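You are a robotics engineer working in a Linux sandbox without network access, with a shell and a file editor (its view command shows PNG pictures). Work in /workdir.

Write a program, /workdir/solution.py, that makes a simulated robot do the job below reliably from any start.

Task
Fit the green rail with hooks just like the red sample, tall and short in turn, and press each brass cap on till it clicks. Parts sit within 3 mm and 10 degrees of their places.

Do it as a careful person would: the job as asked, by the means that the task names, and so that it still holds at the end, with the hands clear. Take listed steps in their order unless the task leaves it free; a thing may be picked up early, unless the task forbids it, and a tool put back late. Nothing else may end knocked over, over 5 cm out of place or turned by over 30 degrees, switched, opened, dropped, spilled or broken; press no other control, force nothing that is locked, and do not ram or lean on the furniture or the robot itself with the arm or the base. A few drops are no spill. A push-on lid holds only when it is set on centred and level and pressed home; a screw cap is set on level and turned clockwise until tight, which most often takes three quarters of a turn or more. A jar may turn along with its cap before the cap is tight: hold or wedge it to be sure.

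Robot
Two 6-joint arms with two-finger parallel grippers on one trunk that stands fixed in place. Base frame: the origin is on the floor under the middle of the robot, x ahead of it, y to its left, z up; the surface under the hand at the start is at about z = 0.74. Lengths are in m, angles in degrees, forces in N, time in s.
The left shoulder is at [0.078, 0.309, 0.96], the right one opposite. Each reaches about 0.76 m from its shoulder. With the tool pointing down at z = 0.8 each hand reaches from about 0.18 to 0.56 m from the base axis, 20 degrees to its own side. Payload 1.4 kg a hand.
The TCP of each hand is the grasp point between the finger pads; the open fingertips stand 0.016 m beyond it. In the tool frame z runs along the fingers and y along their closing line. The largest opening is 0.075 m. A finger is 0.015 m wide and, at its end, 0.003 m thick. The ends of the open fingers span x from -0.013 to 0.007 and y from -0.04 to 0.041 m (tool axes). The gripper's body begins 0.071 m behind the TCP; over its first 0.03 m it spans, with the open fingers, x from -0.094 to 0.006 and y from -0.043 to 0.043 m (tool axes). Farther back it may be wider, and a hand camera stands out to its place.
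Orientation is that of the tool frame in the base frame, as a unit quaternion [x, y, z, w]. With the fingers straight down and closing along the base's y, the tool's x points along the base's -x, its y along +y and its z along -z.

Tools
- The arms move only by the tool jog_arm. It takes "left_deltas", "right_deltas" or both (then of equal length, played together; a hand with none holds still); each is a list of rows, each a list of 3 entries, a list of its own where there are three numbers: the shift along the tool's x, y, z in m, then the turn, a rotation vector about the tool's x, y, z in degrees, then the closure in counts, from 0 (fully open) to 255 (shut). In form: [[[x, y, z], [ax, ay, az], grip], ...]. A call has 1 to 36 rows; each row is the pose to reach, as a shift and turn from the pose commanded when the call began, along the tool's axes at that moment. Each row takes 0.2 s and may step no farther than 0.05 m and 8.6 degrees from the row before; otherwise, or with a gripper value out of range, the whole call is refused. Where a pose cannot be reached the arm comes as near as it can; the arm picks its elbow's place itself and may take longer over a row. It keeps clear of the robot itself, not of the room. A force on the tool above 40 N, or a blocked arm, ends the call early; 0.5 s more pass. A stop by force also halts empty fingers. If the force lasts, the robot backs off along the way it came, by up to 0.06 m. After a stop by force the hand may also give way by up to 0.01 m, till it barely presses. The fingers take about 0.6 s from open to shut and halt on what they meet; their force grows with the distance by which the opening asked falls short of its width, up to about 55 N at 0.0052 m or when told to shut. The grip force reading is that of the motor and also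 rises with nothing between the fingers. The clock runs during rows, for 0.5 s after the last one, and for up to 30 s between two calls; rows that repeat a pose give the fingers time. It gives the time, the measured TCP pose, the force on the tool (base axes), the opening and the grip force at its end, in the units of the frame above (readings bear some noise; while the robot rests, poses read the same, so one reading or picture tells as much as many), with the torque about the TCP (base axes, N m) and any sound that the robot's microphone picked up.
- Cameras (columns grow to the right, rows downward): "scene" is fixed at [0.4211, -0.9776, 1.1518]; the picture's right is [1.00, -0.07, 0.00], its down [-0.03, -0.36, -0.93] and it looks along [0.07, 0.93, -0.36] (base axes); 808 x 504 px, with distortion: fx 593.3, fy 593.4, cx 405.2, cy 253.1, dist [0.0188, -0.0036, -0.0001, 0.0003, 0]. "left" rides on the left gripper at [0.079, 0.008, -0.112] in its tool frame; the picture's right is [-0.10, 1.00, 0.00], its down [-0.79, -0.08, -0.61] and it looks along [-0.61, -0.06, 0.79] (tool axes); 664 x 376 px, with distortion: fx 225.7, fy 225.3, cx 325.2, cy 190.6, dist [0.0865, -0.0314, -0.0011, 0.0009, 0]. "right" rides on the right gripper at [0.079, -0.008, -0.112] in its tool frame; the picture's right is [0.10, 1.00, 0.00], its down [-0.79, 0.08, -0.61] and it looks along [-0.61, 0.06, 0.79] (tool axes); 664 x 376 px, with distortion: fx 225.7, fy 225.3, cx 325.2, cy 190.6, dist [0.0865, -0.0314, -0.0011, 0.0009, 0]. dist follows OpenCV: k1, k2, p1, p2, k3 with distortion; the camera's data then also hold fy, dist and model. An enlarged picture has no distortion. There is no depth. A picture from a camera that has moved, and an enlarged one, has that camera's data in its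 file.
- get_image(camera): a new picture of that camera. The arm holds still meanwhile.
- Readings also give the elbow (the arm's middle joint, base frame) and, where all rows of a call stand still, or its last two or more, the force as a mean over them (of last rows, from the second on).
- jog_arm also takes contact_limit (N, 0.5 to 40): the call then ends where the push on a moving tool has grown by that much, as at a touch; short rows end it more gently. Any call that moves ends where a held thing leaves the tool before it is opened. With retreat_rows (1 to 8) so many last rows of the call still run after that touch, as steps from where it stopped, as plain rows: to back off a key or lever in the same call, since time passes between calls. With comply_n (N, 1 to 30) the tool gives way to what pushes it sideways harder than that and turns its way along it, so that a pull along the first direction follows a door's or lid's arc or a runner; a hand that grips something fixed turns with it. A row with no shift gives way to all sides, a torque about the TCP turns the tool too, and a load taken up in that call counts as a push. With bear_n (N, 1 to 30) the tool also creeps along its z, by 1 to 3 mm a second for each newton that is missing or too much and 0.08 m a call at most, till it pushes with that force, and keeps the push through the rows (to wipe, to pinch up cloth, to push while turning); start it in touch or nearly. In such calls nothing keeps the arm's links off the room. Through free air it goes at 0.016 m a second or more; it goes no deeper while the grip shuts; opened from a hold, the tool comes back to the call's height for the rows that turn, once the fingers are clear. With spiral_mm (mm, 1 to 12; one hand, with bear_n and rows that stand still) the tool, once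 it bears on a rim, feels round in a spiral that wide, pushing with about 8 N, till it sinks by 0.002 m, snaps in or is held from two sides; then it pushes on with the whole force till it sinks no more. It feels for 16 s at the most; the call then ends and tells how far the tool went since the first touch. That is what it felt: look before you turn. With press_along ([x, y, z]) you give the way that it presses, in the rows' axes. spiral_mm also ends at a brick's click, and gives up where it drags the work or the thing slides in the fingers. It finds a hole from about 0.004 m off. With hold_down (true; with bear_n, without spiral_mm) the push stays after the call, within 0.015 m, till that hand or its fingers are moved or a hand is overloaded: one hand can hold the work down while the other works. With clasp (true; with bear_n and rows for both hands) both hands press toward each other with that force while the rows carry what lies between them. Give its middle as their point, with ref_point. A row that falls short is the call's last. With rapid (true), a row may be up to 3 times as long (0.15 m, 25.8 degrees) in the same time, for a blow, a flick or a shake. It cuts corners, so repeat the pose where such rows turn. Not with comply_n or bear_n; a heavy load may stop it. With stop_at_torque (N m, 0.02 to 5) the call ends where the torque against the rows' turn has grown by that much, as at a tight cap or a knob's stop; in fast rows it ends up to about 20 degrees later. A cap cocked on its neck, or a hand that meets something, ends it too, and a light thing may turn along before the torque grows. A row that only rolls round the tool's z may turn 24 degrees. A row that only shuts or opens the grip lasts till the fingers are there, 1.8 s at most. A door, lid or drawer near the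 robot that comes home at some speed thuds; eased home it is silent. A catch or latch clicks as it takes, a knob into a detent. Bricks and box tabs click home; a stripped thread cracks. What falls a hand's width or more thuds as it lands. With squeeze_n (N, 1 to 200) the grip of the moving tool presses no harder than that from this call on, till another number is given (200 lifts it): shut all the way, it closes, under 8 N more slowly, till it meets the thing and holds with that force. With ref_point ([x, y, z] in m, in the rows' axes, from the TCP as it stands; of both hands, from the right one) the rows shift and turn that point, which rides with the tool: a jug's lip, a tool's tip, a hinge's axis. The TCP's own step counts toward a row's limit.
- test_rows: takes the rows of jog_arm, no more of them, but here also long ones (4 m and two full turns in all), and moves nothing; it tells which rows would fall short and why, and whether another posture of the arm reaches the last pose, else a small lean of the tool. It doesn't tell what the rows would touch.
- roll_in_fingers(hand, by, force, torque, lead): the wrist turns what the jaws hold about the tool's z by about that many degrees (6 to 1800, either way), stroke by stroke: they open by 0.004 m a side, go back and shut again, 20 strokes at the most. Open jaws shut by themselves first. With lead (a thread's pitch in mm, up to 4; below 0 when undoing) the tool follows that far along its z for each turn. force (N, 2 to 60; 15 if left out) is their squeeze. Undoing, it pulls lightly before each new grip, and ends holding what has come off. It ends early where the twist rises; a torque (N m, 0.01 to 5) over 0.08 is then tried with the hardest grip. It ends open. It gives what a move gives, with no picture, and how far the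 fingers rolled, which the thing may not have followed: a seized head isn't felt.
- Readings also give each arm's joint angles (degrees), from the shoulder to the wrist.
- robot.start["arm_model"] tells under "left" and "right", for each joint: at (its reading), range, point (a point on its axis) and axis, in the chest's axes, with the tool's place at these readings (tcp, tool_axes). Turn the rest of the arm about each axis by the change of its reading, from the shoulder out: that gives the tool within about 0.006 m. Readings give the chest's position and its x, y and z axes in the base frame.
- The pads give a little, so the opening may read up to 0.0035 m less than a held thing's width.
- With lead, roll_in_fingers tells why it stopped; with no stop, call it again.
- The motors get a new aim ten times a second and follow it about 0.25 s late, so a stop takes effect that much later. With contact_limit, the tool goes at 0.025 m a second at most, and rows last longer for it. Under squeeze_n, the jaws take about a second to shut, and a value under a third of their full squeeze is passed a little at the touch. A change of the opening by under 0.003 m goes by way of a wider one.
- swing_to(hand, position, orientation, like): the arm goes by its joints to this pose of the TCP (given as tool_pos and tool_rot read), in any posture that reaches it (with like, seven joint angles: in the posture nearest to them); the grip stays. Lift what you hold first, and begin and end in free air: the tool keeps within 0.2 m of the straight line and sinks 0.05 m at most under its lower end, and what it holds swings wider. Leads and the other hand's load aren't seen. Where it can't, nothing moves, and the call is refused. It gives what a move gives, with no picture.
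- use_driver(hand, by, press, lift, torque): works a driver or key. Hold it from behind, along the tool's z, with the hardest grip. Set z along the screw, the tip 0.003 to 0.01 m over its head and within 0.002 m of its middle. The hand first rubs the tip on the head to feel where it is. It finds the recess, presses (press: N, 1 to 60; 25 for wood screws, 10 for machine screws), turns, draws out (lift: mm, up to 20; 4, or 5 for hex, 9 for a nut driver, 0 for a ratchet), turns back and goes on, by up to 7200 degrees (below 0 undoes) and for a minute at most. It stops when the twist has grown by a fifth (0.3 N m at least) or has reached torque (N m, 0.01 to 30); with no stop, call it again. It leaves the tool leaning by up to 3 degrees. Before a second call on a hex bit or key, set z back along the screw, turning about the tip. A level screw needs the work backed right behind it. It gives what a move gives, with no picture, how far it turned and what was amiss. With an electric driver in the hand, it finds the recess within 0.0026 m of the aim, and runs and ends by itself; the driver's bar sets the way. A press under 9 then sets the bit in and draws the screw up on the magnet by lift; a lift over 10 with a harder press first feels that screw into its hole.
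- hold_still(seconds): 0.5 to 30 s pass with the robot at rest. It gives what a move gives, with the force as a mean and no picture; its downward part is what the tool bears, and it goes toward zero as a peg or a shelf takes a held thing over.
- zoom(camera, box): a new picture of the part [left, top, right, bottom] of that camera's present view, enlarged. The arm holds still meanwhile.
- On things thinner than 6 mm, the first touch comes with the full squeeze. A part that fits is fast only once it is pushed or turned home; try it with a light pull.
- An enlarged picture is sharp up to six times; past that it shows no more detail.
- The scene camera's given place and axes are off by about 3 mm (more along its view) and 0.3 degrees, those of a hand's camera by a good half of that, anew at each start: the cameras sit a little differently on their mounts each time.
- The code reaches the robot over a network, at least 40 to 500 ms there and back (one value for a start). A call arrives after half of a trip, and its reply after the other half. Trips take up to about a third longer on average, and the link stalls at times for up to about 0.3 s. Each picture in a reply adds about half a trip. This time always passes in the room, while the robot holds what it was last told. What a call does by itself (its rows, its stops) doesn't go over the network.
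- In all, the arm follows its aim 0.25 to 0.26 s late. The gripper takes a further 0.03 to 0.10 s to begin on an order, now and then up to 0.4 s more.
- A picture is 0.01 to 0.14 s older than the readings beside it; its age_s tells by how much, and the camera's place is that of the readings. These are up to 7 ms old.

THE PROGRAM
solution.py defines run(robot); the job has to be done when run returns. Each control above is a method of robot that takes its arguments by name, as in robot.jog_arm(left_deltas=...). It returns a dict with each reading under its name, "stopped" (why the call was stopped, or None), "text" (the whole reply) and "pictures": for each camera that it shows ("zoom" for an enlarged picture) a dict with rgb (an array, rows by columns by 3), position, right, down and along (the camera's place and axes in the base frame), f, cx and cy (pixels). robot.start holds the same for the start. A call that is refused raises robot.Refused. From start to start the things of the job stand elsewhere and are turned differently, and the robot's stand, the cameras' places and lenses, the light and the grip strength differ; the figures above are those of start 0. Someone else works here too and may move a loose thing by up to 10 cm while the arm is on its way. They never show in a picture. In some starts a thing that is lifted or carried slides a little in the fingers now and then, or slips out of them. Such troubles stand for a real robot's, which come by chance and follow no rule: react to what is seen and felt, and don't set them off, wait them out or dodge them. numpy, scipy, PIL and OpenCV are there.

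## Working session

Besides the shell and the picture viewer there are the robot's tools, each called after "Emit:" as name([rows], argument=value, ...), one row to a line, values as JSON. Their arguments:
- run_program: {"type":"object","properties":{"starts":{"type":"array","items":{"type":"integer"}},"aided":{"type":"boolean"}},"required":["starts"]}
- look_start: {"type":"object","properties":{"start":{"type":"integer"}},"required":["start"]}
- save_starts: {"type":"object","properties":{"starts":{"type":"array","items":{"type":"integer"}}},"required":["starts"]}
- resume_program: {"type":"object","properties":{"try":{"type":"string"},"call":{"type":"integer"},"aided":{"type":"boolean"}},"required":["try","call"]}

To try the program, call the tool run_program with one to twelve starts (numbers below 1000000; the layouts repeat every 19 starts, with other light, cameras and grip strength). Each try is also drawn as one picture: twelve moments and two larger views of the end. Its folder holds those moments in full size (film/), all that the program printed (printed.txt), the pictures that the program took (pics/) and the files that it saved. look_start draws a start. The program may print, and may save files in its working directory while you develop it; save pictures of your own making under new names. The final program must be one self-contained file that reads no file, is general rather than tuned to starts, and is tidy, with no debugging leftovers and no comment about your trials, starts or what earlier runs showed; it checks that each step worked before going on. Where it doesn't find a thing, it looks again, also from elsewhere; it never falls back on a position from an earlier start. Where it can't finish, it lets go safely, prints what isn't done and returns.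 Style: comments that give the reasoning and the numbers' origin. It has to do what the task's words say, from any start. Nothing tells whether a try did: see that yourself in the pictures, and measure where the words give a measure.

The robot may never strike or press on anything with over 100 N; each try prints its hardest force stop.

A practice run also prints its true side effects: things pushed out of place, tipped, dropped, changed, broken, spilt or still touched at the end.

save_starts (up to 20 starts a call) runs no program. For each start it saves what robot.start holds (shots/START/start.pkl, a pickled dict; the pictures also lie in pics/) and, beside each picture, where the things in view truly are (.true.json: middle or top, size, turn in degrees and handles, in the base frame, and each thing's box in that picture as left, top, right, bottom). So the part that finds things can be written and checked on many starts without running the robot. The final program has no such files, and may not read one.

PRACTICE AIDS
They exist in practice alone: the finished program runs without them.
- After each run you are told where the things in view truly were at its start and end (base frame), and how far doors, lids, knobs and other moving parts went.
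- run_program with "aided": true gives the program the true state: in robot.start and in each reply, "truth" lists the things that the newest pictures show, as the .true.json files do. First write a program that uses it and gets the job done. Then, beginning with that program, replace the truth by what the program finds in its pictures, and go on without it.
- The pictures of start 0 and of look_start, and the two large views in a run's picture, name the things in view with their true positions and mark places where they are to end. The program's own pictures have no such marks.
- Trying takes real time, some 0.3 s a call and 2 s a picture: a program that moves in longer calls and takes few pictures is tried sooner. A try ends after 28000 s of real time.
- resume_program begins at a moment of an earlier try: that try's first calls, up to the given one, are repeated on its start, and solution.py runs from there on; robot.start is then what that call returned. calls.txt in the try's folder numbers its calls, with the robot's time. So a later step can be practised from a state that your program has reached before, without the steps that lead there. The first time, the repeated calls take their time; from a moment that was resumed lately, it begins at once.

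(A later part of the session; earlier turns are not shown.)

```bash
cd /workdir && cat src/07_job.py src/08_handling.py
```

```text
# ---------------------------------------------------------------- looking around

SIGHT = np.array([-np.sin(17 * DEG), 0, np.cos(17 * DEG)])    # middle of the view that the fingers leave free
PATTERN = (TALL, SHORT, TALL, SHORT, TALL)                    # as on the red sample


def bearing(arm, point):
    return np.arctan2(*(point - arm.linkage.base)[1::-1])


def viewpoints(arm, point, distance, headings, leans=(15, 5, 25, -5, 35, 45, 55), sides=(0,)):
    """Reachable poses from which the arm's camera has a point in its free view. Angles in degrees,
    the headings counted from the way that the arm stretches toward the point."""
    turns = np.array([rot(Z * bearing(arm, point)) @ rot(-Y * lean * DEG) @ rot(X * side * DEG)
                      @ pointing_down(heading * DEG) for heading, lean, side in product(headings, leans, sides)])
    tools = pose(point - turns @ (arm.mount[:3, 3] + SIGHT * distance), turns)
    corners = apply(tools, hand_corners(MAX_OPENING))
    floor = np.where(corners[..., 0] < STAND_X + 0.03, STAND_Z + 0.03, CLEAR_Z)
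    return tools[(arm.room(tools) > 14 * DEG) & (corners[..., 2] > floor).all(1)]


class Workplace:
    """Both arms, the table, and the ways of finding out what is where."""

    def __init__(self, robot):
        self.robot = robot
        self.arms = [Arm(robot, "left"), Arm(robot, "right")]
        self.rail = self.table = self.busy = None
        self.seats = []                      # the five hooks and then the five caps, as they belong

    @property
    def bare_studs(self):
        return [index for index in range(5) if self.seats[index] not in self.table.fitted]

    def other(self, arm):
        return self.arms[arm is self.arms[0]]

    def park(self, arm):
        """Fold the arm away on its own side."""
        heading = arm.sign * 35 * DEG
        place = arm.linkage.base * [1, 1, 0] + rot(Z * heading) @ [0.26, 0, 0.97]
        arm.set_opening(MAX_OPENING)
        arm.travel(pose(place, pointing_down(heading)), 0.9)

    def use(self, arm):
        """Only one arm is over the table at a time."""
        if self.busy not in (None, arm):
            self.park(self.busy)
        self.busy = arm
        arm.set_opening(MAX_OPENING)

    def prepare(self):
        for arm in self.arms:
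            self.park(arm)
        self.locate_rail()
        for arm in self.arms:
            self.calibrate(arm)
            # The narrow rail leaves heights away from it in doubt by up to a centimetre; touch settles them.
            for x, y in ((0.34, 0.3), (0.62, 0.3), (0.56, 0.03)):
                self.feel_ground(arm, np.array([x, arm.sign * y, BOARD_Z]))
            for part in self.table.loose:
                part.pictures = [picture for picture in part.pictures if picture.mount is not arm.mount]
            self.survey(arm, (0.35, 0.5, 0.65), (0.12, 0.38), 0)

    def locate_rail(self):
        """Roughly: the calibration then counts every place from this pose of the rail."""
        shot = self.robot.start["pictures"]["scene"]
        rail = find_rail(Picture(shot, camera_pose(shot), np.ones(3, np.float32), 1.0))
        for y, arm in product((0.05, 0.25), self.arms):
            if rail is None:
                point = np.array([0.47, arm.sign * y, RAIL_Z])
                self.use(arm)
                arm.travel(viewpoints(arm, point, 0.38, [arm.sign * 25])[0])
                rail = find_rail(arm.look(point, 1.1))
        if rail is None:
            raise Failed("the green rail is not to be seen")
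        self.rail, self.table = rail, Table(rail)
        self.seats = [seat(rail, shape, index % 5) for index, shape in enumerate(PATTERN + (CAP,) * 5)]

    def calibrate(self, arm):
        """Look at the rail from postures that differ as much as possible."""
        self.use(arm)
        middle = apply(self.rail, [0, arm.sign * 0.06, RAIL_Z])
        tools = viewpoints(arm, middle, 0.36, [(rotvec(self.rail)[2] - bearing(arm, middle)) / DEG, 0], (15, 25, 35, 45))
        if not len(tools):
            raise Failed(f"the rail is out of the {arm.side} arm's reach")
        for tool in tools:
            arm.travel(tool)
            offset = arm.measure_mount()
            log("mount", arm.side, None if offset is None else offset * 1000)
            if offset is not None:
                arm.mount = shifted(arm.mount, offset)
                break
        arm.gains = white_balance(arm.look(middle, 3).raw)
        pictures, postures, point = [], [], middle
        weights = np.array([2, 1, 1, 1, 2, 0.7])         # joints that have less travel count more
        for _ in range(9):
            arm.travel(tool)
            pictures.append(arm.look(point, 1.5 if pictures else 1.2))
            arm.calibration.learn(pictures[-1], self.rail, self.bare_studs, (40, 40, 25, 12, 6, 3, 2, 2))
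            postures.append(arm.linkage.angles(tool) * weights)
            views = [(tool, stud) for stud in apply(self.rail, STUDS) for distance in (0.24, 0.31)
                     for tool in viewpoints(arm, stud, distance, range(-90, 91, 45), range(-10, 41, 10), (-25, 0, 25))]
            gaps = cdist(arm.linkage.angles(np.array([tool for tool, _ in views])) * weights, postures).min(1)
            tool, point = views[gaps.argmax()]
        # Early views were matched from far off. Start afresh with each picture already nearly in place.
        rough = arm.calibration.errors
        arm.calibration.forget()
        good = 0
        for picture in pictures:
            arm.calibration.travelled(0.3)
            good += arm.calibration.learn(picture, self.rail, self.bare_studs, (6, 3, 2, 2), rough)
        log("calibrated", good, abs(arm.calibration.errors / arm.calibration.SPREAD).max())
        if good < 5:
            raise Failed(f"the {arm.side} arm could not be calibrated on the rail")

    def feel_ground(self, arm, near):
        """Touch a free spot lightly with the fingertips."""
        self.view(near, 0.28, [0], 1.9, arm)
        spot = free_spots(self.table, None, near[None, :2])[0]
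        tools = [pose(spot - turn[:, 2] * TIP_Z, turn)
                 for turn in (pointing_down(bearing(arm, spot), lean * DEG) for lean in (10, 20, 30, 40))]
        tools = [tool for tool in tools if arm.room(tool) > 22 * DEG]
        if not tools or np.linalg.norm(spot - near) > 0.12:
            return
        arm.set_opening(CAP.width)
        arm.travel(shifted(tools[0], Z * 14 * MM))
        if arm.lower(26 * MM, 4, 2 * MM):
            corners = hand_corners(arm.opening)
            # Under that push the joints bend by half a millimetre, which their motors do not read.
            arm.calibration.touched(arm.read, corners[apply(arm.tool, corners)[:, 2].argmin()], spot[2] - 0.5 * MM)
        arm.rise()

    def aim(self, point, distance, headings, arm=None):
        """Turn a camera on a point from the first heading that can be reached. Returns its arm, or None."""
        arm = arm or self.arms[int(point[1] < 0)]
        tools = viewpoints(arm, point, distance, headings)
        if not len(tools):
            return None
        self.use(arm)
        arm.travel(tools[0])
        return arm

    def view(self, point, distance, headings, times, arm=None):
        """Look at a point and note what is there."""
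        arm = self.aim(point, distance, headings, arm)
        if arm:
            self.table.observe(arm.look(point, times))

    def survey(self, arm, xs, ys, heading):
        for row, y in enumerate(ys):
            for x in xs[::-1 if row % 2 else 1]:
                point = np.array([x, arm.sign * y, BOARD_Z])
                self.view(point, 0.3, [heading - bearing(arm, point) / DEG, 0], 1.9, arm)

    def inspect(self, place):
        """Look at the part near a place from one side after another, till its pose is beyond doubt."""
        for heading in (-35, 35, 0, -75, 75):
            self.view(place, 0.235, [heading], 3.2)
            near = [part for part in self.table.loose if np.linalg.norm(part.centre - place) < 0.03]
            if all(part.sure for part in near):
                break

    def missing(self):
        """How many parts are nowhere on the list."""
        shapes = [part.shape for part in self.table.obstacles()]
        return sum(max([seat.shape for seat in self.seats].count(shape) - shapes.count(shape), 0) for shape in RESTS)

    def take_stock(self, near=None, rounds=2):
        """Make sure of all doubtful parts and search for missing ones: near a place, then ever wider."""
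        looks = [(near + shift * 0.1, 0) for shift in ([] if near is None else [0 * X, X, -X])]
        if rounds > 0:
            grid = [np.array([x, y, BOARD_Z]) for y in (-0.38, -0.12, 0.12, 0.38) for x in (0.33, 0.48, 0.63)]
            grid.sort(key=lambda point: 0 if near is None else (point[1] * near[1] < 0) + np.linalg.norm(point - near))
            looks += [(point, 30) for point in grid]
        if rounds > 1:
            looks += [(np.array([x, y, BOARD_Z]), -30) for y in np.arange(-0.7, 0.71, 0.2) for x in (0.27, 0.42, 0.57, 0.72, 0.8)]
        inspected = []
        for point, heading in [(None, 0)] + looks:
            if point is not None:
                self.view(point, 0.3, [heading, 0], 2.0)
            for part in sorted(self.table.loose, key=lambda part: -part.centre[1] * self.busy.sign):
                doubtful = [now for now in self.table.loose if np.linalg.norm(now.centre - part.centre) < 0.02 and not now.sure]
                if doubtful and all(np.linalg.norm(part.centre - place) > 0.02 for place in inspected):
                    inspected.append(part.centre)
                    self.inspect(part.centre)
            if not self.missing():
                break


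# ---------------------------------------------------------------- handling

SLACKS = (13 * MM, 7 * MM)                   # how much wider than a part the fingers open: usually, and in a crowd
TOUCH, PRESS = 3, 24                         # N; a cap clicks at about 10 and slides in the fingers at about 28
ATTEMPTS = 14                                # moves for one seat, with detours and mishaps, before it is given up

# How far a pose may be off before a fit; for a held part in the tool's axes, where it slides in x and z.
AS_PLANNED = np.r_[np.full(3, 1.5 * MM), np.full(3, 2 * DEG)]
AS_GRIPPED = np.r_[np.full(3, 0.6 * MM), np.full(3, 1 * DEG)]
AFTER_SLIDE = np.r_[np.array([6, 2, 6]) * MM, np.array([8, 15, 8]) * DEG]
IN_OTHER_HAND = np.r_[np.full(3, 4 * MM), np.full(3, DEG)]
ON_STUD = np.r_[np.array([3, 3, 0.7]) * MM, np.full(3, 6 * DEG)]
WIDE = (10, 8, 6, 4, 3, 2, 1.5, 1, 1)


def followed(old, new):
    """The new pose of a part; for a cap, without any spin round its axis since the old one."""
    if old.shape is not CAP:
        return new
    return pose(new[:3, 3], rot(np.cross(old.pose[:3, 2], new[:3, 2])) @ old.pose[:3, :3])


def sighted(picture, part, spread, reaches=WIDE[3:], axes=np.eye(3)):
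    """A part that is about where it is thought to be, as a picture shows it."""
    seen = Part(part.shape, followed(part, refine(part.shape, picture, part.pose, spread, reaches, axes)), part.rest)
    seen.match = part.shape.match(picture, seen.pose)
    log("   sighted", picture, part, seen.pose, seen.match)
    return seen


def merged(picture, part, seen):
    """The pose as seen, but at the mean of both distances: its size tells that no better than was known."""
    sight = unit(part.centre - picture.camera[:3, 3])
    return shifted(seen.pose, sight * dot(part.centre - seen.centre, sight) / 2)


class Job(Workplace):
    upset = 0                                # mishaps that have yet to be cleared up

    def run(self):
        self.prepare()
        self.take_stock()
        attempts = dict.fromkeys(self.seats, 0)
        while True:
            # The hooks go on in their order along the rail, and then a cap on each.
            todo = [goal for goal in self.seats if goal not in self.table.fitted and attempts[goal] < ATTEMPTS
                    and (goal.shape is not CAP or self.hook_under(goal) in self.table.fitted)]
            if not todo:
                return
            attempts[todo[0]] += 1
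            try:
                if self.upset:
                    self.recover()
                    attempts[todo[0]] -= 1
                elif not self.advance(todo[0]):
                    attempts[todo[0]] += 4
            except (Failed, self.robot.Refused) as trouble:
                log("TROUBLE", trouble)
                self.table.mishaps.append(self.busy.tool)
                self.upset += 1
                if self.upset > 5:
                    raise
                print(f"Trying again: {trouble}.")

    def hook_under(self, cap):
        return self.seats[self.seats.index(cap) - 5]

    def advance(self, goal):
        """Make one move toward filling a seat. False if there is none to make."""
        move = self.next_move(goal)
        if move is None:
            log("NOMOVE", self.seats.index(goal))
            for part in self.table.loose:
                part.sure = False
            self.take_stock(goal.centre)
            return False
        log("MOVE", self.seats.index(goal), move.arm.side, move.part.shape.name, move.part.rest, move.part.centre * 1000, "w", round(move.width * 1000), "lean", round(np.arccos(-move.tool[2, 2]) / DEG), "->", move.result and move.result.rest, move.result and move.result.centre * 1000)
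        self.pick(move)
        if move.result is goal:
            self.fit(move.arm, goal, move.opening)
        else:
            arm = move.arm if move.result else self.hand_over(move.arm)
            self.take_stock(self.set_down(arm, move.result))
        return True

    def next_move(self, goal):
        """Share the parts out among the seats so that few need a detour, and plan for this seat's part."""
        parts = [part for part in self.table.loose if part.shape is goal.shape]
        seats = [other for other in self.seats if other.shape is goal.shape and other not in self.table.fitted]
        if not parts:
            return None
        takes, gives = (np.array([Stop(self.arms, part).costs.min(1).ravel() for part in group])
                        for group in (parts, seats))
        costs = np.minimum((takes[:, None] + gives).min(2), MOVE_COST)
        costs += 10 * cdist([part.centre for part in parts], [other.centre for other in seats]) ** 2
        costs[linear_sum_assignment(costs)] = 0
        parts = [parts[row] for row in costs[:, seats.index(goal)].argsort()]
        # If none of them can go, something is in the way: put that aside.
        blockers = [other for other in self.table.loose
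                    if any(0 < np.linalg.norm(other.centre - part.centre) < 0.07 for part in parts + [goal])]
        on_seat = [other for other in blockers if cdist(other.points, goal.points).min() < 4 * MM]
        wishes = [(part, goal) for part in parts if on_seat in ([], [part])]
        for (part, target), slack in product(wishes + [(other, None) for other in on_seat + blockers], SLACKS):
            toppled = part.shape is CAP and part.pose[2, 2] < 0.3
            move = toppled and plan_turning(self.arms, self.table, part, slack)
            move = move or plan(self.arms, self.table, part, target, slack)
            if move:
                return move
        return None

    def pick(self, move):
        """Take a part, after checking that it still lies as planned."""
        arm, old = move.arm, move.part
        self.use(arm)
        arm.travel(arm.raised(move.tool))
        self.table.observe(arm.look(old.centre, 3.0))
        part = min([part for part in self.table.loose if part.shape is old.shape],
                   key=lambda part: np.linalg.norm(part.centre - old.centre), default=None)
        if not part or np.linalg.norm(part.centre - old.centre) > 15 * MM or part.pose[:3, 2] @ old.pose[:3, 2] < 0.96:
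            raise Failed(f"the {old.shape.name} is not as it was")
        part.pose = followed(old, part.pose)
        grip = inv(old.pose) @ move.tool
        if arm.room(part.pose @ grip) < 3 * DEG or apart(old.pose, part.pose)[1] > 15 * DEG:
            raise Failed(f"the {old.shape.name} cannot be reached as planned")
        tools = (part.pose @ grip)[None]
        if (least_gap(tools, move.opening, self.table.obstacles(part))[0] < 0.2 * MM
                or ground_gap(self.rail, tools, move.opening)[0] < -2 * MM):
            raise Failed("something is in the way of the fingers")
        arm.open_to(move.opening)
        over = arm.raised(part.pose @ grip, part.points[:, 2].max() + 5 * MM)
        arm.move(over)
        picture = arm.look(part.centre, 3.2)
        seen = sighted(picture, part, AS_PLANNED)
        if seen.match < STILL_THERE:
            raise Failed(f"the {part.shape.name} has been moved")
        seen.pose = merged(picture, part, seen)
        # A cap's round outline tells little of its tilt, so that is kept.
        frame = shifted(part.pose, seen.centre - part.centre) if part.shape is CAP else seen.pose
        tool = frame @ grip
        arm.settle(shifted(tool, Z * (over - tool)[2, 3]), 1.2 * MM)
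        arm.move(tool, 0.008)
        arm.settle(tool)
        self.table.loose.remove(part)
        arm.take(part.shape, frame, move.width, tool)
        arm.rise()
        arm.check_grip()

    @staticmethod
    def check_held(arm):
        """Measure how the part lies in the fingers. False if it has slid, or if that is unclear."""
        arm.check_grip()
        part = arm.carried
        picture = arm.look(part.centre, 3.2)
        firm = sighted(picture, part, AS_GRIPPED, WIDE[5:], arm.tool[:3, :3])
        slid = sighted(picture, part, AFTER_SLIDE, WIDE, arm.tool[:3, :3])
        # A shift along the line of sight shows only in the part's size, so it counts less.
        sight, shifts = unit(part.centre - picture.camera[:3, 3]), slid.points - part.points
        shift = np.linalg.norm(shifts - 0.6 * np.outer(shifts @ sight, sight), axis=1).max()
        moved = shift > 2.5 * MM and slid.match > max(firm.match + 0.07, 0.55)
        arm.held.pose = inv(arm.tool) @ (slid.pose if moved else merged(picture, part, firm))
        log("   SLID" if moved else "   firm" if firm.match > STILL_THERE else "   UNCLEAR")
        return not moved and firm.match > STILL_THERE

    def hand_over(self, giver):
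        """Pass an upside-down cap to the other hand, which takes it from the dome's side. Returns that arm."""
        taker = self.other(giver)
        tool, grip = plan_handover(giver, taker)
        giver.travel(tool)
        self.check_held(giver)
        cap = giver.carried
        taker.set_opening(CAP.width + 18 * MM)
        taker.travel(cap.pose @ grip @ pose(-Z * 0.07), 0.85)
        for distance in (25 * MM, 0):
            cap = sighted(taker.look(cap.centre, 3.2), cap, IN_OTHER_HAND, WIDE)
            if cap.match < CAP.least_match:
                raise Failed("the cap is not to be seen in the other hand")
            taker.move(cap.pose @ grip @ pose(-Z * distance), 0.008)
        taker.settle(cap.pose @ grip)
        taker.take(CAP, cap.pose, CAP.width, cap.pose @ grip)
        self.busy = taker
        self.withdraw(giver)
        self.check_held(taker)
        return taker

    def withdraw(self, arm):
        """Take an arm out of the way; from the other hand's cap it first backs off along its fingers."""
        if apart(arm.tool, self.other(arm).tool)[0] < 0.1:
            arm.held = None
            arm.open_to(CAP.width + 18 * MM)
            arm.move(arm.tool @ pose(-Z * 0.06), 0.01)
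        self.park(arm)

    def set_down(self, arm, wish=None):
        """Set the held part down as wished or, if it has slid too far for that, on any free spot. Returns the place."""
        for attempt in range(4):
            part, tool = plan_set_down(arm, self.table, wish)
            if attempt and apart(arm.tool, arm.raised(tool))[0] < 0.03:
                break
            arm.travel(arm.raised(tool))
            self.check_held(arm)
        arm.move(shifted(tool, Z * 13 * MM))
        arm.lower(26 * MM, TOUCH, blind=6 * MM)
        arm.let_go(part.shape.width + SLACKS[0])
        self.table.loose.append(part)
        self.table.observe(arm.look(part.centre, 3.0))
        return part.centre

    def fit(self, arm, goal, opening):
        """Put the held part on its stud, and check that it is home."""
        arm.travel(arm.raised(release_pose(arm, self.table, goal, opening)))
        picture = arm.look(goal.centre, 2.0)
        arm.calibration.learn(picture, self.rail, self.bare_studs, (4, 3, 2, 2))
        if not self.check_held(arm):
            raise Failed(f"the {goal.shape.name} has slid in the fingers")
        tool = release_pose(arm, self.table, goal, opening)
        if goal.shape is CAP:
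            hook = self.hook_under(goal)
            if picture.shows(hook.points).mean() > 0.5 and sighted(picture, hook, AS_PLANNED).match < 0.25:
                raise Failed("the hook has left its stud")
            self.press_on(arm, tool)
            arm.let_go(opening)
        else:
            self.line_up(arm, tool)
            arm.lower(17 * MM, TOUCH, blind=STUD_Z - GROOVE_Z)
            arm.let_go(opening)
            if not (self.is_seated(arm, goal) or self.recheck(goal)):
                raise Failed(f"the {goal.shape.name} is not seated")
        self.table.fitted.append(goal)

    @staticmethod
    def line_up(arm, tool):
        """Come to rest with a hook 4 mm over the stud's tip, a cap 6; from there on only the height changes."""
        over = shifted(tool, Z * (STUD_Z - GROOVE_Z + 4 * MM))
        arm.move(over)
        arm.resync()
        arm.settle(over, 0.6 * MM)
        log("   over", (arm.tool - over)[:3, 3] * 1000, arm.look(arm.carried.centre, 3.2), arm.carried)

    def press_on(self, arm, tool):
        """Lower the held cap onto its stud and press till it clicks."""
        # Its distance from the camera is what is known worst. So if it lands on the stud's tip,
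        # which is 6.6 mm over its seat, try that way to and fro by about the hole's catch.
        away = unit((tool[:3, :3] @ SIGHT) * [1, 1, 0])
        clicks = arm.clicks
        for last, offset in enumerate((0, -2.5 * MM, 2.5 * MM, 0), -3):
            self.line_up(arm, shifted(tool, away * offset))
            arm.lower(17 * MM, TOUCH, 1.5 * MM, blind=3 * MM)
            if last == 0 or arm.clicks > clicks or (arm.tool - tool)[2, 3] < 4.5 * MM:
                break
            log("   HIGH", (arm.tool - tool)[2, 3] * 1000)
        if arm.clicks == clicks:
            arm.lower(14 * MM, PRESS, 2 * MM)
        if arm.clicks == clicks:
            raise Failed("the cap did not click")
        arm.lower(2 * MM, PRESS, 2 * MM)

    @staticmethod
    def is_seated(arm, hook):
        seen = sighted(arm.look(hook.centre, 3.2), hook, ON_STUD)
        # The task allows 3 mm and 10 degrees; a wire that rests on the groove's edge tilts a hook by 7.
        in_place = np.linalg.norm(seen.centre - hook.centre) < 2.6 * MM and apart(seen.pose, hook.pose)[1] < 5 * DEG
        return in_place and seen.match > hook.shape.least_match

    def recheck(self, hook):
        """Whether a hook is seen to be seated from any of three sides."""
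        arms = (self.aim(hook.centre, 0.235, [heading]) for heading in (-40, 40, 0))
        return any(arm and self.is_seated(arm, hook) for arm in arms)

    def empty_hands(self):
        """Set down what is still held, and lift the hands clear."""
        arm = self.busy
        self.withdraw(self.other(arm))
        if arm.held:
            arm.rise()
            self.set_down(arm)
        else:
            arm.let_go(arm.opening + 8 * MM)

    def recover(self):
        """After a mishap: empty hands, and a fresh look at all that it may have upset."""
        place = apply(self.table.mishaps[-1], Z * TIP_Z) * [1, 1, 0] + Z * BOARD_Z
        self.empty_hands()
        for hook, cap in zip(self.seats, self.seats[5:]):
            loose = hook in self.table.fitted and cap not in self.table.fitted
            if loose and np.linalg.norm(hook.centre - place) < 0.07 and not self.recheck(hook):
                self.table.fitted.remove(hook)
        for part in self.table.loose:
            if np.linalg.norm(part.centre - place) < 0.07:
                part.sure, part.pictures = False, []
        self.view(place, 0.26, [0], 2.2, self.busy)
        self.take_stock(place)
        self.upset = 0

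    def finish(self):
        """Leave the hands empty and clear, and tell what is not done."""
        for _ in range(3):
            try:
                if self.busy:
                    self.empty_hands()
                    self.park(self.busy)
                break
            except (Failed, self.robot.Refused) as trouble:
                print(f"While clearing the hands: {trouble}.")
        if not self.seats:
            print("Not done: no part is fitted.")
        for index, goal in enumerate(self.seats):
            if goal not in self.table.fitted:
                print(f"Not done: the {goal.shape.name} on stud {index % 5 + 1} from the right.")


def run(robot):
    job = Job(robot)
    try:
        job.run()
    except (Failed, robot.Refused) as trouble:
        print(f"Stopped: {trouble}.")
    finally:
        job.finish()
```

```bash
cd /workdir && cat src/01_basics.py src/03_shapes.py; cat reach.py
```

```text
"""Fit the green rail with five wire hooks, tall and short in turn, and click a brass cap onto each stud.

The joint readings are off by a centimetre and some degrees, while a stud must be met within 2 mm.
So each arm is first calibrated by looking at the rail from several sides. The loose parts are then
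found by fitting their shapes to enlarged pictures from the hand cameras. A part that cannot go to
its stud in one move (it lies on its side, is upside down, points the wrong way, or only the other
arm reaches the stud) is set down on a free spot in a better pose and taken again.

Lengths are in metres unless multiplied by MM, and poses are 4 x 4 matrices. Sizes of the work were
measured in enlarged pictures; those of the hand come from the robot's description and from pictures.
"""
import re
from contextlib import suppress
from functools import cached_property, lru_cache
from itertools import product

import cv2
import numpy as np
from scipy.ndimage import uniform_filter1d
from scipy.optimize import linear_sum_assignment
from scipy.spatial.distance import cdist
from scipy.spatial.transform import Rotation

MM = 0.001
DEG = np.pi / 180
X, Y, Z = np.eye(3)

# Heights. The calibration ties them to the rail as it is seen, so the table may be a little off.
TABLE_Z = 0.740
BOARD_Z = TABLE_Z + 12 * MM
FRAME_Z = BOARD_Z + 8 * MM         # the wooden frame that holds the rail
GROOVE_Z = BOARD_Z + 12 * MM       # where a hook's foot lies
RAIL_Z = GROOVE_Z + 1.5 * MM
STUD_Z = GROOVE_Z + 9 * MM
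CLEAR_Z = GROOVE_Z + 70 * MM       # all that travels stays above this, 19 mm over a tall hook on the rail

# Plan sizes in the rail's frame: origin at its middle, y along it, x toward the side with the studs.
RAIL_HALF = np.array([28.7, 200.7]) * MM
FRAME_HALF = RAIL_HALF + 13 * MM
BOARD_X, BOARD_HALF_Y = (-52 * MM, 488 * MM), 440 * MM
SAMPLE_X = 370 * MM                # beyond this stands the red sample, whose parts are left alone
STUDS = np.array([[14 * MM, 84 * MM * i, STUD_Z] for i in range(-2, 3)])
STAND_X, STAND_Z = 0.19, 0.90      # front and top of the robot's own stand (base frame)

MAX_OPENING = 75 * MM
TIP_Z = 16 * MM                    # the fingertips, beyond the TCP


class Failed(Exception):
    """A step did not work; the text says which."""


# ---------------------------------------------------------------- geometry

def unit(v):
    return v / np.maximum(np.linalg.norm(v, axis=-1, keepdims=True), 1e-12)


def dot(a, b):
    return np.sum(a * b, axis=-1)


def rot(vector):
    """Rotation matrices from rotation vectors (radians)."""
    vector = np.array(vector, float)
    return Rotation.from_rotvec(vector.reshape(-1, 3)).as_matrix().reshape(vector.shape + (3,))


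def rotvec(matrix):
    return Rotation.from_matrix(matrix[..., :3, :3]).as_rotvec()


def pose(place=(0, 0, 0), turn=np.eye(3)):
    place = np.asarray(place, float)
    out = np.zeros(np.broadcast_shapes(place.shape[:-1], turn.shape[:-2]) + (4, 4))
    out[..., :3, :3], out[..., :3, 3], out[..., 3, 3] = turn, place, 1
    return out


def inv(frame):
    return np.linalg.inv(frame)


def apply(frame, points):
    """Points given in a frame (or in each of many frames), in the frame's parent."""
    points = np.asarray(points, float)
    if points.ndim == 1:
        return frame[..., :3, :3] @ points + frame[..., :3, 3]
    return points @ np.swapaxes(frame[..., :3, :3], -1, -2) + frame[..., None, :3, 3]


def shifted(frame, shift):
    return pose(frame[..., :3, 3] + shift, frame[..., :3, :3])


def twisted(frame, twist, centre):
    """The frame, turned about centre by twist[3:] and shifted by twist[:3]."""
    turn = rot(twist[3:])
    return pose(centre + twist[:3] - turn @ centre, turn) @ frame


def apart(a, b):
    """Distance and angle between two poses."""
    return np.linalg.norm(a[:3, 3] - b[:3, 3]), np.linalg.norm(rotvec(inv(a) @ b))


def steps_between(start, goal, count):
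    """So many even steps straight from one pose to another."""
    twist = np.r_[goal[:3, 3] - start[:3, 3], rotvec(goal @ inv(start))]
    return [twisted(start, twist * (i + 1) / count, start[:3, 3]) for i in range(count)]


def pointing_down(heading, lean=0.0, side=0.0):
    """A tool orientation whose camera looks toward heading, the fingers leaning that way by lean."""
    return rot(Z * heading) @ rot(-Y * lean) @ rot(X * side) @ np.diag([-1.0, 1, -1])


def along_line(corners, spacing):
    """Evenly spaced points on a polyline, and its direction at each."""
    corners = np.asarray(corners, float)
    length = np.r_[0, np.cumsum(np.linalg.norm(np.diff(corners, axis=0), axis=1))]
    ends = np.linspace(0, length[-1], int(round(length[-1] / spacing)) + 1)
    ends = np.stack([np.interp(ends, length, column) for column in corners.T], 1)
    return (ends[1:] + ends[:-1]) / 2, unit(np.diff(ends, axis=0))


def ground(rail, points, margin=0.0):
    """Height of the fixed things under the points, each thing taken as wider by margin."""
    x, y = np.moveaxis((points[..., :2] - rail[:2, 3]) @ rail[:2, :2], -1, 0)
    on_board = (x > BOARD_X[0] - margin) & (x < BOARD_X[1] + margin) & (abs(y) < BOARD_HALF_Y + margin)
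    height = np.where(on_board, BOARD_Z, TABLE_Z)
    for half, top in ((FRAME_HALF, FRAME_Z), (RAIL_HALF, RAIL_Z)):
        height = np.where((abs(x) < half[0] + margin) & (abs(y) < half[1] + margin), top, height)
    return np.where(points[..., 0] < STAND_X + margin, STAND_Z, height)


# ---------------------------------------------------------------- shapes

def rail_marks(picture, rail, reach, bare_studs):
    """Marks on the rail's green outline and on the steel tips of its bare studs."""
    corners = np.array([[1, -1], [1, 1], [-1, 1], [-1, -1], [1, -1]]) * RAIL_HALF
    edge, run = along_line(np.c_[corners, np.full(5, RAIL_Z)], 4 * MM)
    keep = (abs(edge[:, 1, None] - STUDS[:, 1]).min(1) > 13 * MM)          # grooves notch the outline
    keep &= (RAIL_HALF - abs(edge[:, :2])).max(1) > 8 * MM
    edge, run = apply(rail, edge[keep]), run[keep] @ rail[:3, :3].T
    normals = -picture.normals(edge, run)
    # On a side that faces the camera, the green reaches down to the wooden frame.
    low = edge + Z * (FRAME_Z - RAIL_Z)
    facing = dot(picture.project(low)[0] - picture.project(edge)[0], normals) > 0
    edge = np.where(facing[:, None], low, edge)
    offsets, fall = find_edges(picture, np.clip((picture.green + 0.12) / 0.42, 0, 1), edge, normals, reach)
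    marks = [(edge, normals, offsets, (fall > 0.55) * np.where(facing, 0.15, 0.4))]

    for tip in apply(rail, STUDS[bare_studs] - Z * MM) if reach < 8 * MM else []:
        pixel, scale = picture.project(tip)
        line = np.linspace(-1, 1, 41) * (reach + 5 * MM)
        grid = np.stack(np.meshgrid(line, line), -1)
        yellow = picture.sample(picture.yellow, pixel + grid * scale)
        steel = np.clip((np.median(yellow) - yellow - 0.08) / 0.08, 0, 1)
        area = steel.sum() * (line[1] - line[0]) ** 2
        alone = steel.sum() - steel[2:-2, 2:-2].sum() < 1
        # The 6 mm cone covers 28 square millimetres from above, less from the side.
        if picture.sample(picture.clear, pixel + grid * scale).min() > 0.99 and alone and 8 < area / MM ** 2 < 45:
            middle = (grid * steel[..., None]).sum((0, 1)) / steel.sum()
            marks.append((np.array([tip, tip]), np.eye(2), middle, np.full(2, 3.0)))
    return tuple(np.concatenate(column) for column in zip(*marks))


class Fingertips:
    """The ends of the open fingers as their own camera sees them: they show how it sits on its mount."""
    centre = Z * TIP_Z

    def __init__(self, opening):
        rows = []                            # a point on the outline, the outline's run, and the way out
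        for side in (-1, 1):
            rows += [([x * MM, side * opening / 2, TIP_Z], X, -side * Y) for x in range(-4, 4)]
            rows += [([5.6 * MM, side * (opening / 2 + y * MM), TIP_Z - 0.6 * MM], Y, X) for y in (0.7, 1.1, 1.5, 1.9)]
        self.points, self.runs, self.outward = (np.array(column) for column in zip(*rows))

    def marks(self, picture, tool, reach):
        points = apply(tool, self.points)
        normals = picture.normals(points, self.runs @ tool[:3, :3].T)
        outward = picture.project(apply(tool, self.points + self.outward * MM))[0] - picture.project(points)[0]
        normals *= np.sign(dot(normals, outward))[:, None]
        dark = 1 - np.exp(picture.light - np.percentile(picture.light, 80))
        offsets, fall = find_edges(picture, dark, points, normals, reach)
        return points, normals, offsets, np.clip((fall - 0.15) / 0.2, 0, 1)


class Hook:
    """Bent wire. Origin: on the ground between the two uprights; x runs along the foot to the eye."""
    radius = 1.2 * MM
    half_gauge = 5.9 * MM
    eye = np.array([30.7, 0, 0]) * MM        # the middle of the eye, where the stud belongs
    bar_x = 25.4 * MM
    bend = np.array([6.5, 9.6]) * MM         # the top leans forward by the first over the second
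    width = 2 * (half_gauge + radius)
    least_match, good_match = 0.62, 0.9
    squeeze = 20                             # N: ample for a few grams of wire

    def __init__(self, name, height):
        self.name, self.height = name, height
        r, g, top = self.radius, self.half_gauge, height - self.radius
        arc = [[self.eye[0] + g * np.cos(a), g * np.sin(a), r] for a in np.linspace(0, np.pi / 2, 7)]
        cut = 1.3 * MM                       # stands for the rounded corners
        half = np.array(arc + [[cut, g, r], [0, g, r + cut], [0, g, top - self.bend[1]],
                               [self.bend[0] - cut / 2, g, top - cut], [self.bend[0], g - cut, top]])
        loop = along_line(np.r_[half, half[::-1] * [1, -1, 1]], 1.6 * MM)
        bar = along_line([[self.bar_x, r - g, r], [self.bar_x, g - r, r]], 1.6 * MM)
        self.points, self.runs = np.r_[loop[0], bar[0]], np.r_[loop[1], bar[1]]
        self.centre = self.points.mean(0)
        self.distant = np.linalg.norm(self.points[:, None] - self.points, axis=2) > 7 * MM

    def marks(self, picture, frame, reach):
        """The middle of the grey line that lies nearest to each point of the wire."""
        points = apply(frame, self.points)
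        normals = picture.normals(points, self.runs @ frame[:3, :3].T)
        count = int(reach / (0.2 * MM)) + 14
        offsets = np.arange(-count, count + 1) * 0.2 * MM
        wire = picture.profiles(picture.wire, points, normals, offsets)
        beside = uniform_filter1d(wire, 5, axis=1)
        left, right = np.roll(beside, 9, 1), np.roll(beside, -9, 1)
        ridge = uniform_filter1d(wire, 11, axis=1) - (left + right) / 4 - np.maximum(left, right) / 2
        ridge *= picture.profiles(picture.clear, points, normals, offsets)
        offsets, height = best_offsets(ridge, offsets, reach)
        # Where two wires run together in the picture, the middle of their joint line is neither's.
        pixels, scale = picture.project(points)
        near = np.linalg.norm(pixels[:, None] - pixels, axis=2) < 3 * MM * scale
        weights = np.clip((height - 0.02) / 0.08, 0, 1) * np.where((near & self.distant).any(1), 0.15, 1)
        return points, normals, offsets, weights * picture.shows(points)

    def cover(self, picture, frame, margin):
        """The pixels that it takes up."""
        pixels, scale = picture.project(apply(frame, self.points))
        mask = np.zeros(picture.clear.shape, np.uint8)
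        for pixel, radius in zip(np.round(pixels * 4), (self.radius + margin) * scale * 4 + 2):
            cv2.circle(mask, (int(pixel[0]), int(pixel[1])), int(radius), 1, -1, shift=2)
        return mask > 0

    def match(self, picture, frame):
        """0 to 1: how much of the wire in view lies on steel."""
        points = apply(frame, self.points)
        steel = picture.sample(picture.steel, picture.project(points[picture.shows(points)])[0])
        return np.sqrt(steel).sum() / max(len(steel), 20)


class Cap:
    """A brass dome on a short cylinder. Origin: the middle of its flat face, where the hole is."""
    name = "cap"
    radius = 0.0                             # its points lie on its surface
    width, height = 22 * MM, 14 * MM
    band = 8.7 * MM                          # height of the cylinder
    hole_radius = 4.3 * MM
    least_match, good_match = 0.3, 0.65
    squeeze = 200                            # no limit, as it is pressed on through the grip
    outline = np.array([[11, 0], [11, 8.7], [9.9, 10.9], [6.1, 13.4], [0, 14]]) * MM      # radius and height

    def __init__(self):
        rings = np.r_[[[5 * MM, 0], [self.width / 2, self.band / 2]], self.outline]
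        self.circle = rot(np.outer(np.arange(24) * 15 * DEG, Z)) @ X
        self.points = np.vstack([self.circle * r + Z * z for r, z in rings])
        self.centre = Z * self.height / 2

    def silhouette(self, picture, frame):
        """Points of its outline as the camera sees it, and the outward normals in the picture."""
        sight = apply(frame, self.centre) - picture.camera[:3, 3]
        across = unit(np.cross(sight, picture.camera[:3, 0]))
        outward = rot(np.outer(np.arange(60) * 6 * DEG, unit(sight))) @ across
        axis = frame[:3, 2]
        # Tangent planes pass through the camera, so their normals lean toward it.
        normal = unit(outward - sight * 10 * MM / dot(sight, sight))
        radial = normal - np.outer(normal @ axis, axis)
        reach = np.c_[np.linalg.norm(radial, axis=1), normal @ axis] @ self.outline.T
        r, z = self.outline[reach.argmax(1)].T
        points = frame[:3, 3] + unit(radial) * r[:, None] + np.outer(z, axis)
        return points, picture.normals(points, np.cross(sight, outward))

    def marks(self, picture, frame, reach):
        points, normals = self.silhouette(picture, frame)
        offsets, fall = find_edges(picture, picture.brass, points, normals, reach)
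        # Blur lets the brighter ground eat about a pixel into the brass.
        return points, normals, offsets + 1.1 / picture.project(points)[1], np.clip((fall - 0.15) / 0.5, 0, 1)

    def cover(self, picture, frame, margin):
        """The pixels that it takes up."""
        points, normals = self.silhouette(picture, frame)
        pixels, scale = picture.project(points)
        outline = np.round((pixels + normals * margin * scale[:, None]) * 4).astype(np.int32)
        mask = np.zeros(picture.clear.shape, np.uint8)
        return cv2.fillConvexPoly(mask, cv2.convexHull(outline), 1, shift=2) > 0

    def match(self, picture, frame):
        """0 to 1: how much of the outline in view lies on an edge of brass."""
        points, _, offsets, weights = self.marks(picture, frame, 1.5 * MM)
        near = np.exp(-0.5 * (offsets / (0.2 * MM + 0.6 / picture.project(points)[1])) ** 2)
        return (near * weights).sum() / max(picture.shows(points).sum(), 20)


TALL, SHORT, CAP = Hook("tall hook", 50.7 * MM), Hook("short hook", 28.8 * MM), Cap()


exec(open('/workdir/plantest.py').read().split("if __name__")[0])
arms,tb=world(17); tb.loose=[]
sh={'T':TALL,'S':SHORT,'C':CAP}[sys.argv[1]]
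for rest in sys.argv[2:]:
  for x,y in ((.36,0),(.425,-.1),(.58,0),(.64,0),(.69,0),(.69,-.13),(.72,-.25)):
    row=''
    for h in range(0,360,45):
        p=Part(sh,stood_at(sh,rot(Z*h*DEG)@RESTS[sh][rest],np.array([x,y,float(ground(tb.rail,np.array([x,y,0])))])),rest); tb.loose=[p]
        s=Stop(arms,p); s.check(tb,[p],sh.width+13*MM); c=(s.costs.min(1)+grasps(sh)[2]).min()
        ok=np.isfinite(c) and (plan_turning(arms,tb,p,13*MM) if sh is CAP and rest!='upright' else plan(arms,tb,p,seat(tb.rail,sh,2),13*MM))
        row+=f' {c:4.1f}'+(' ' if ok else '!')
        if sh is CAP and rest!='rim': break
    print(sh.name[:5],rest,x,y,row,flush=True)
```

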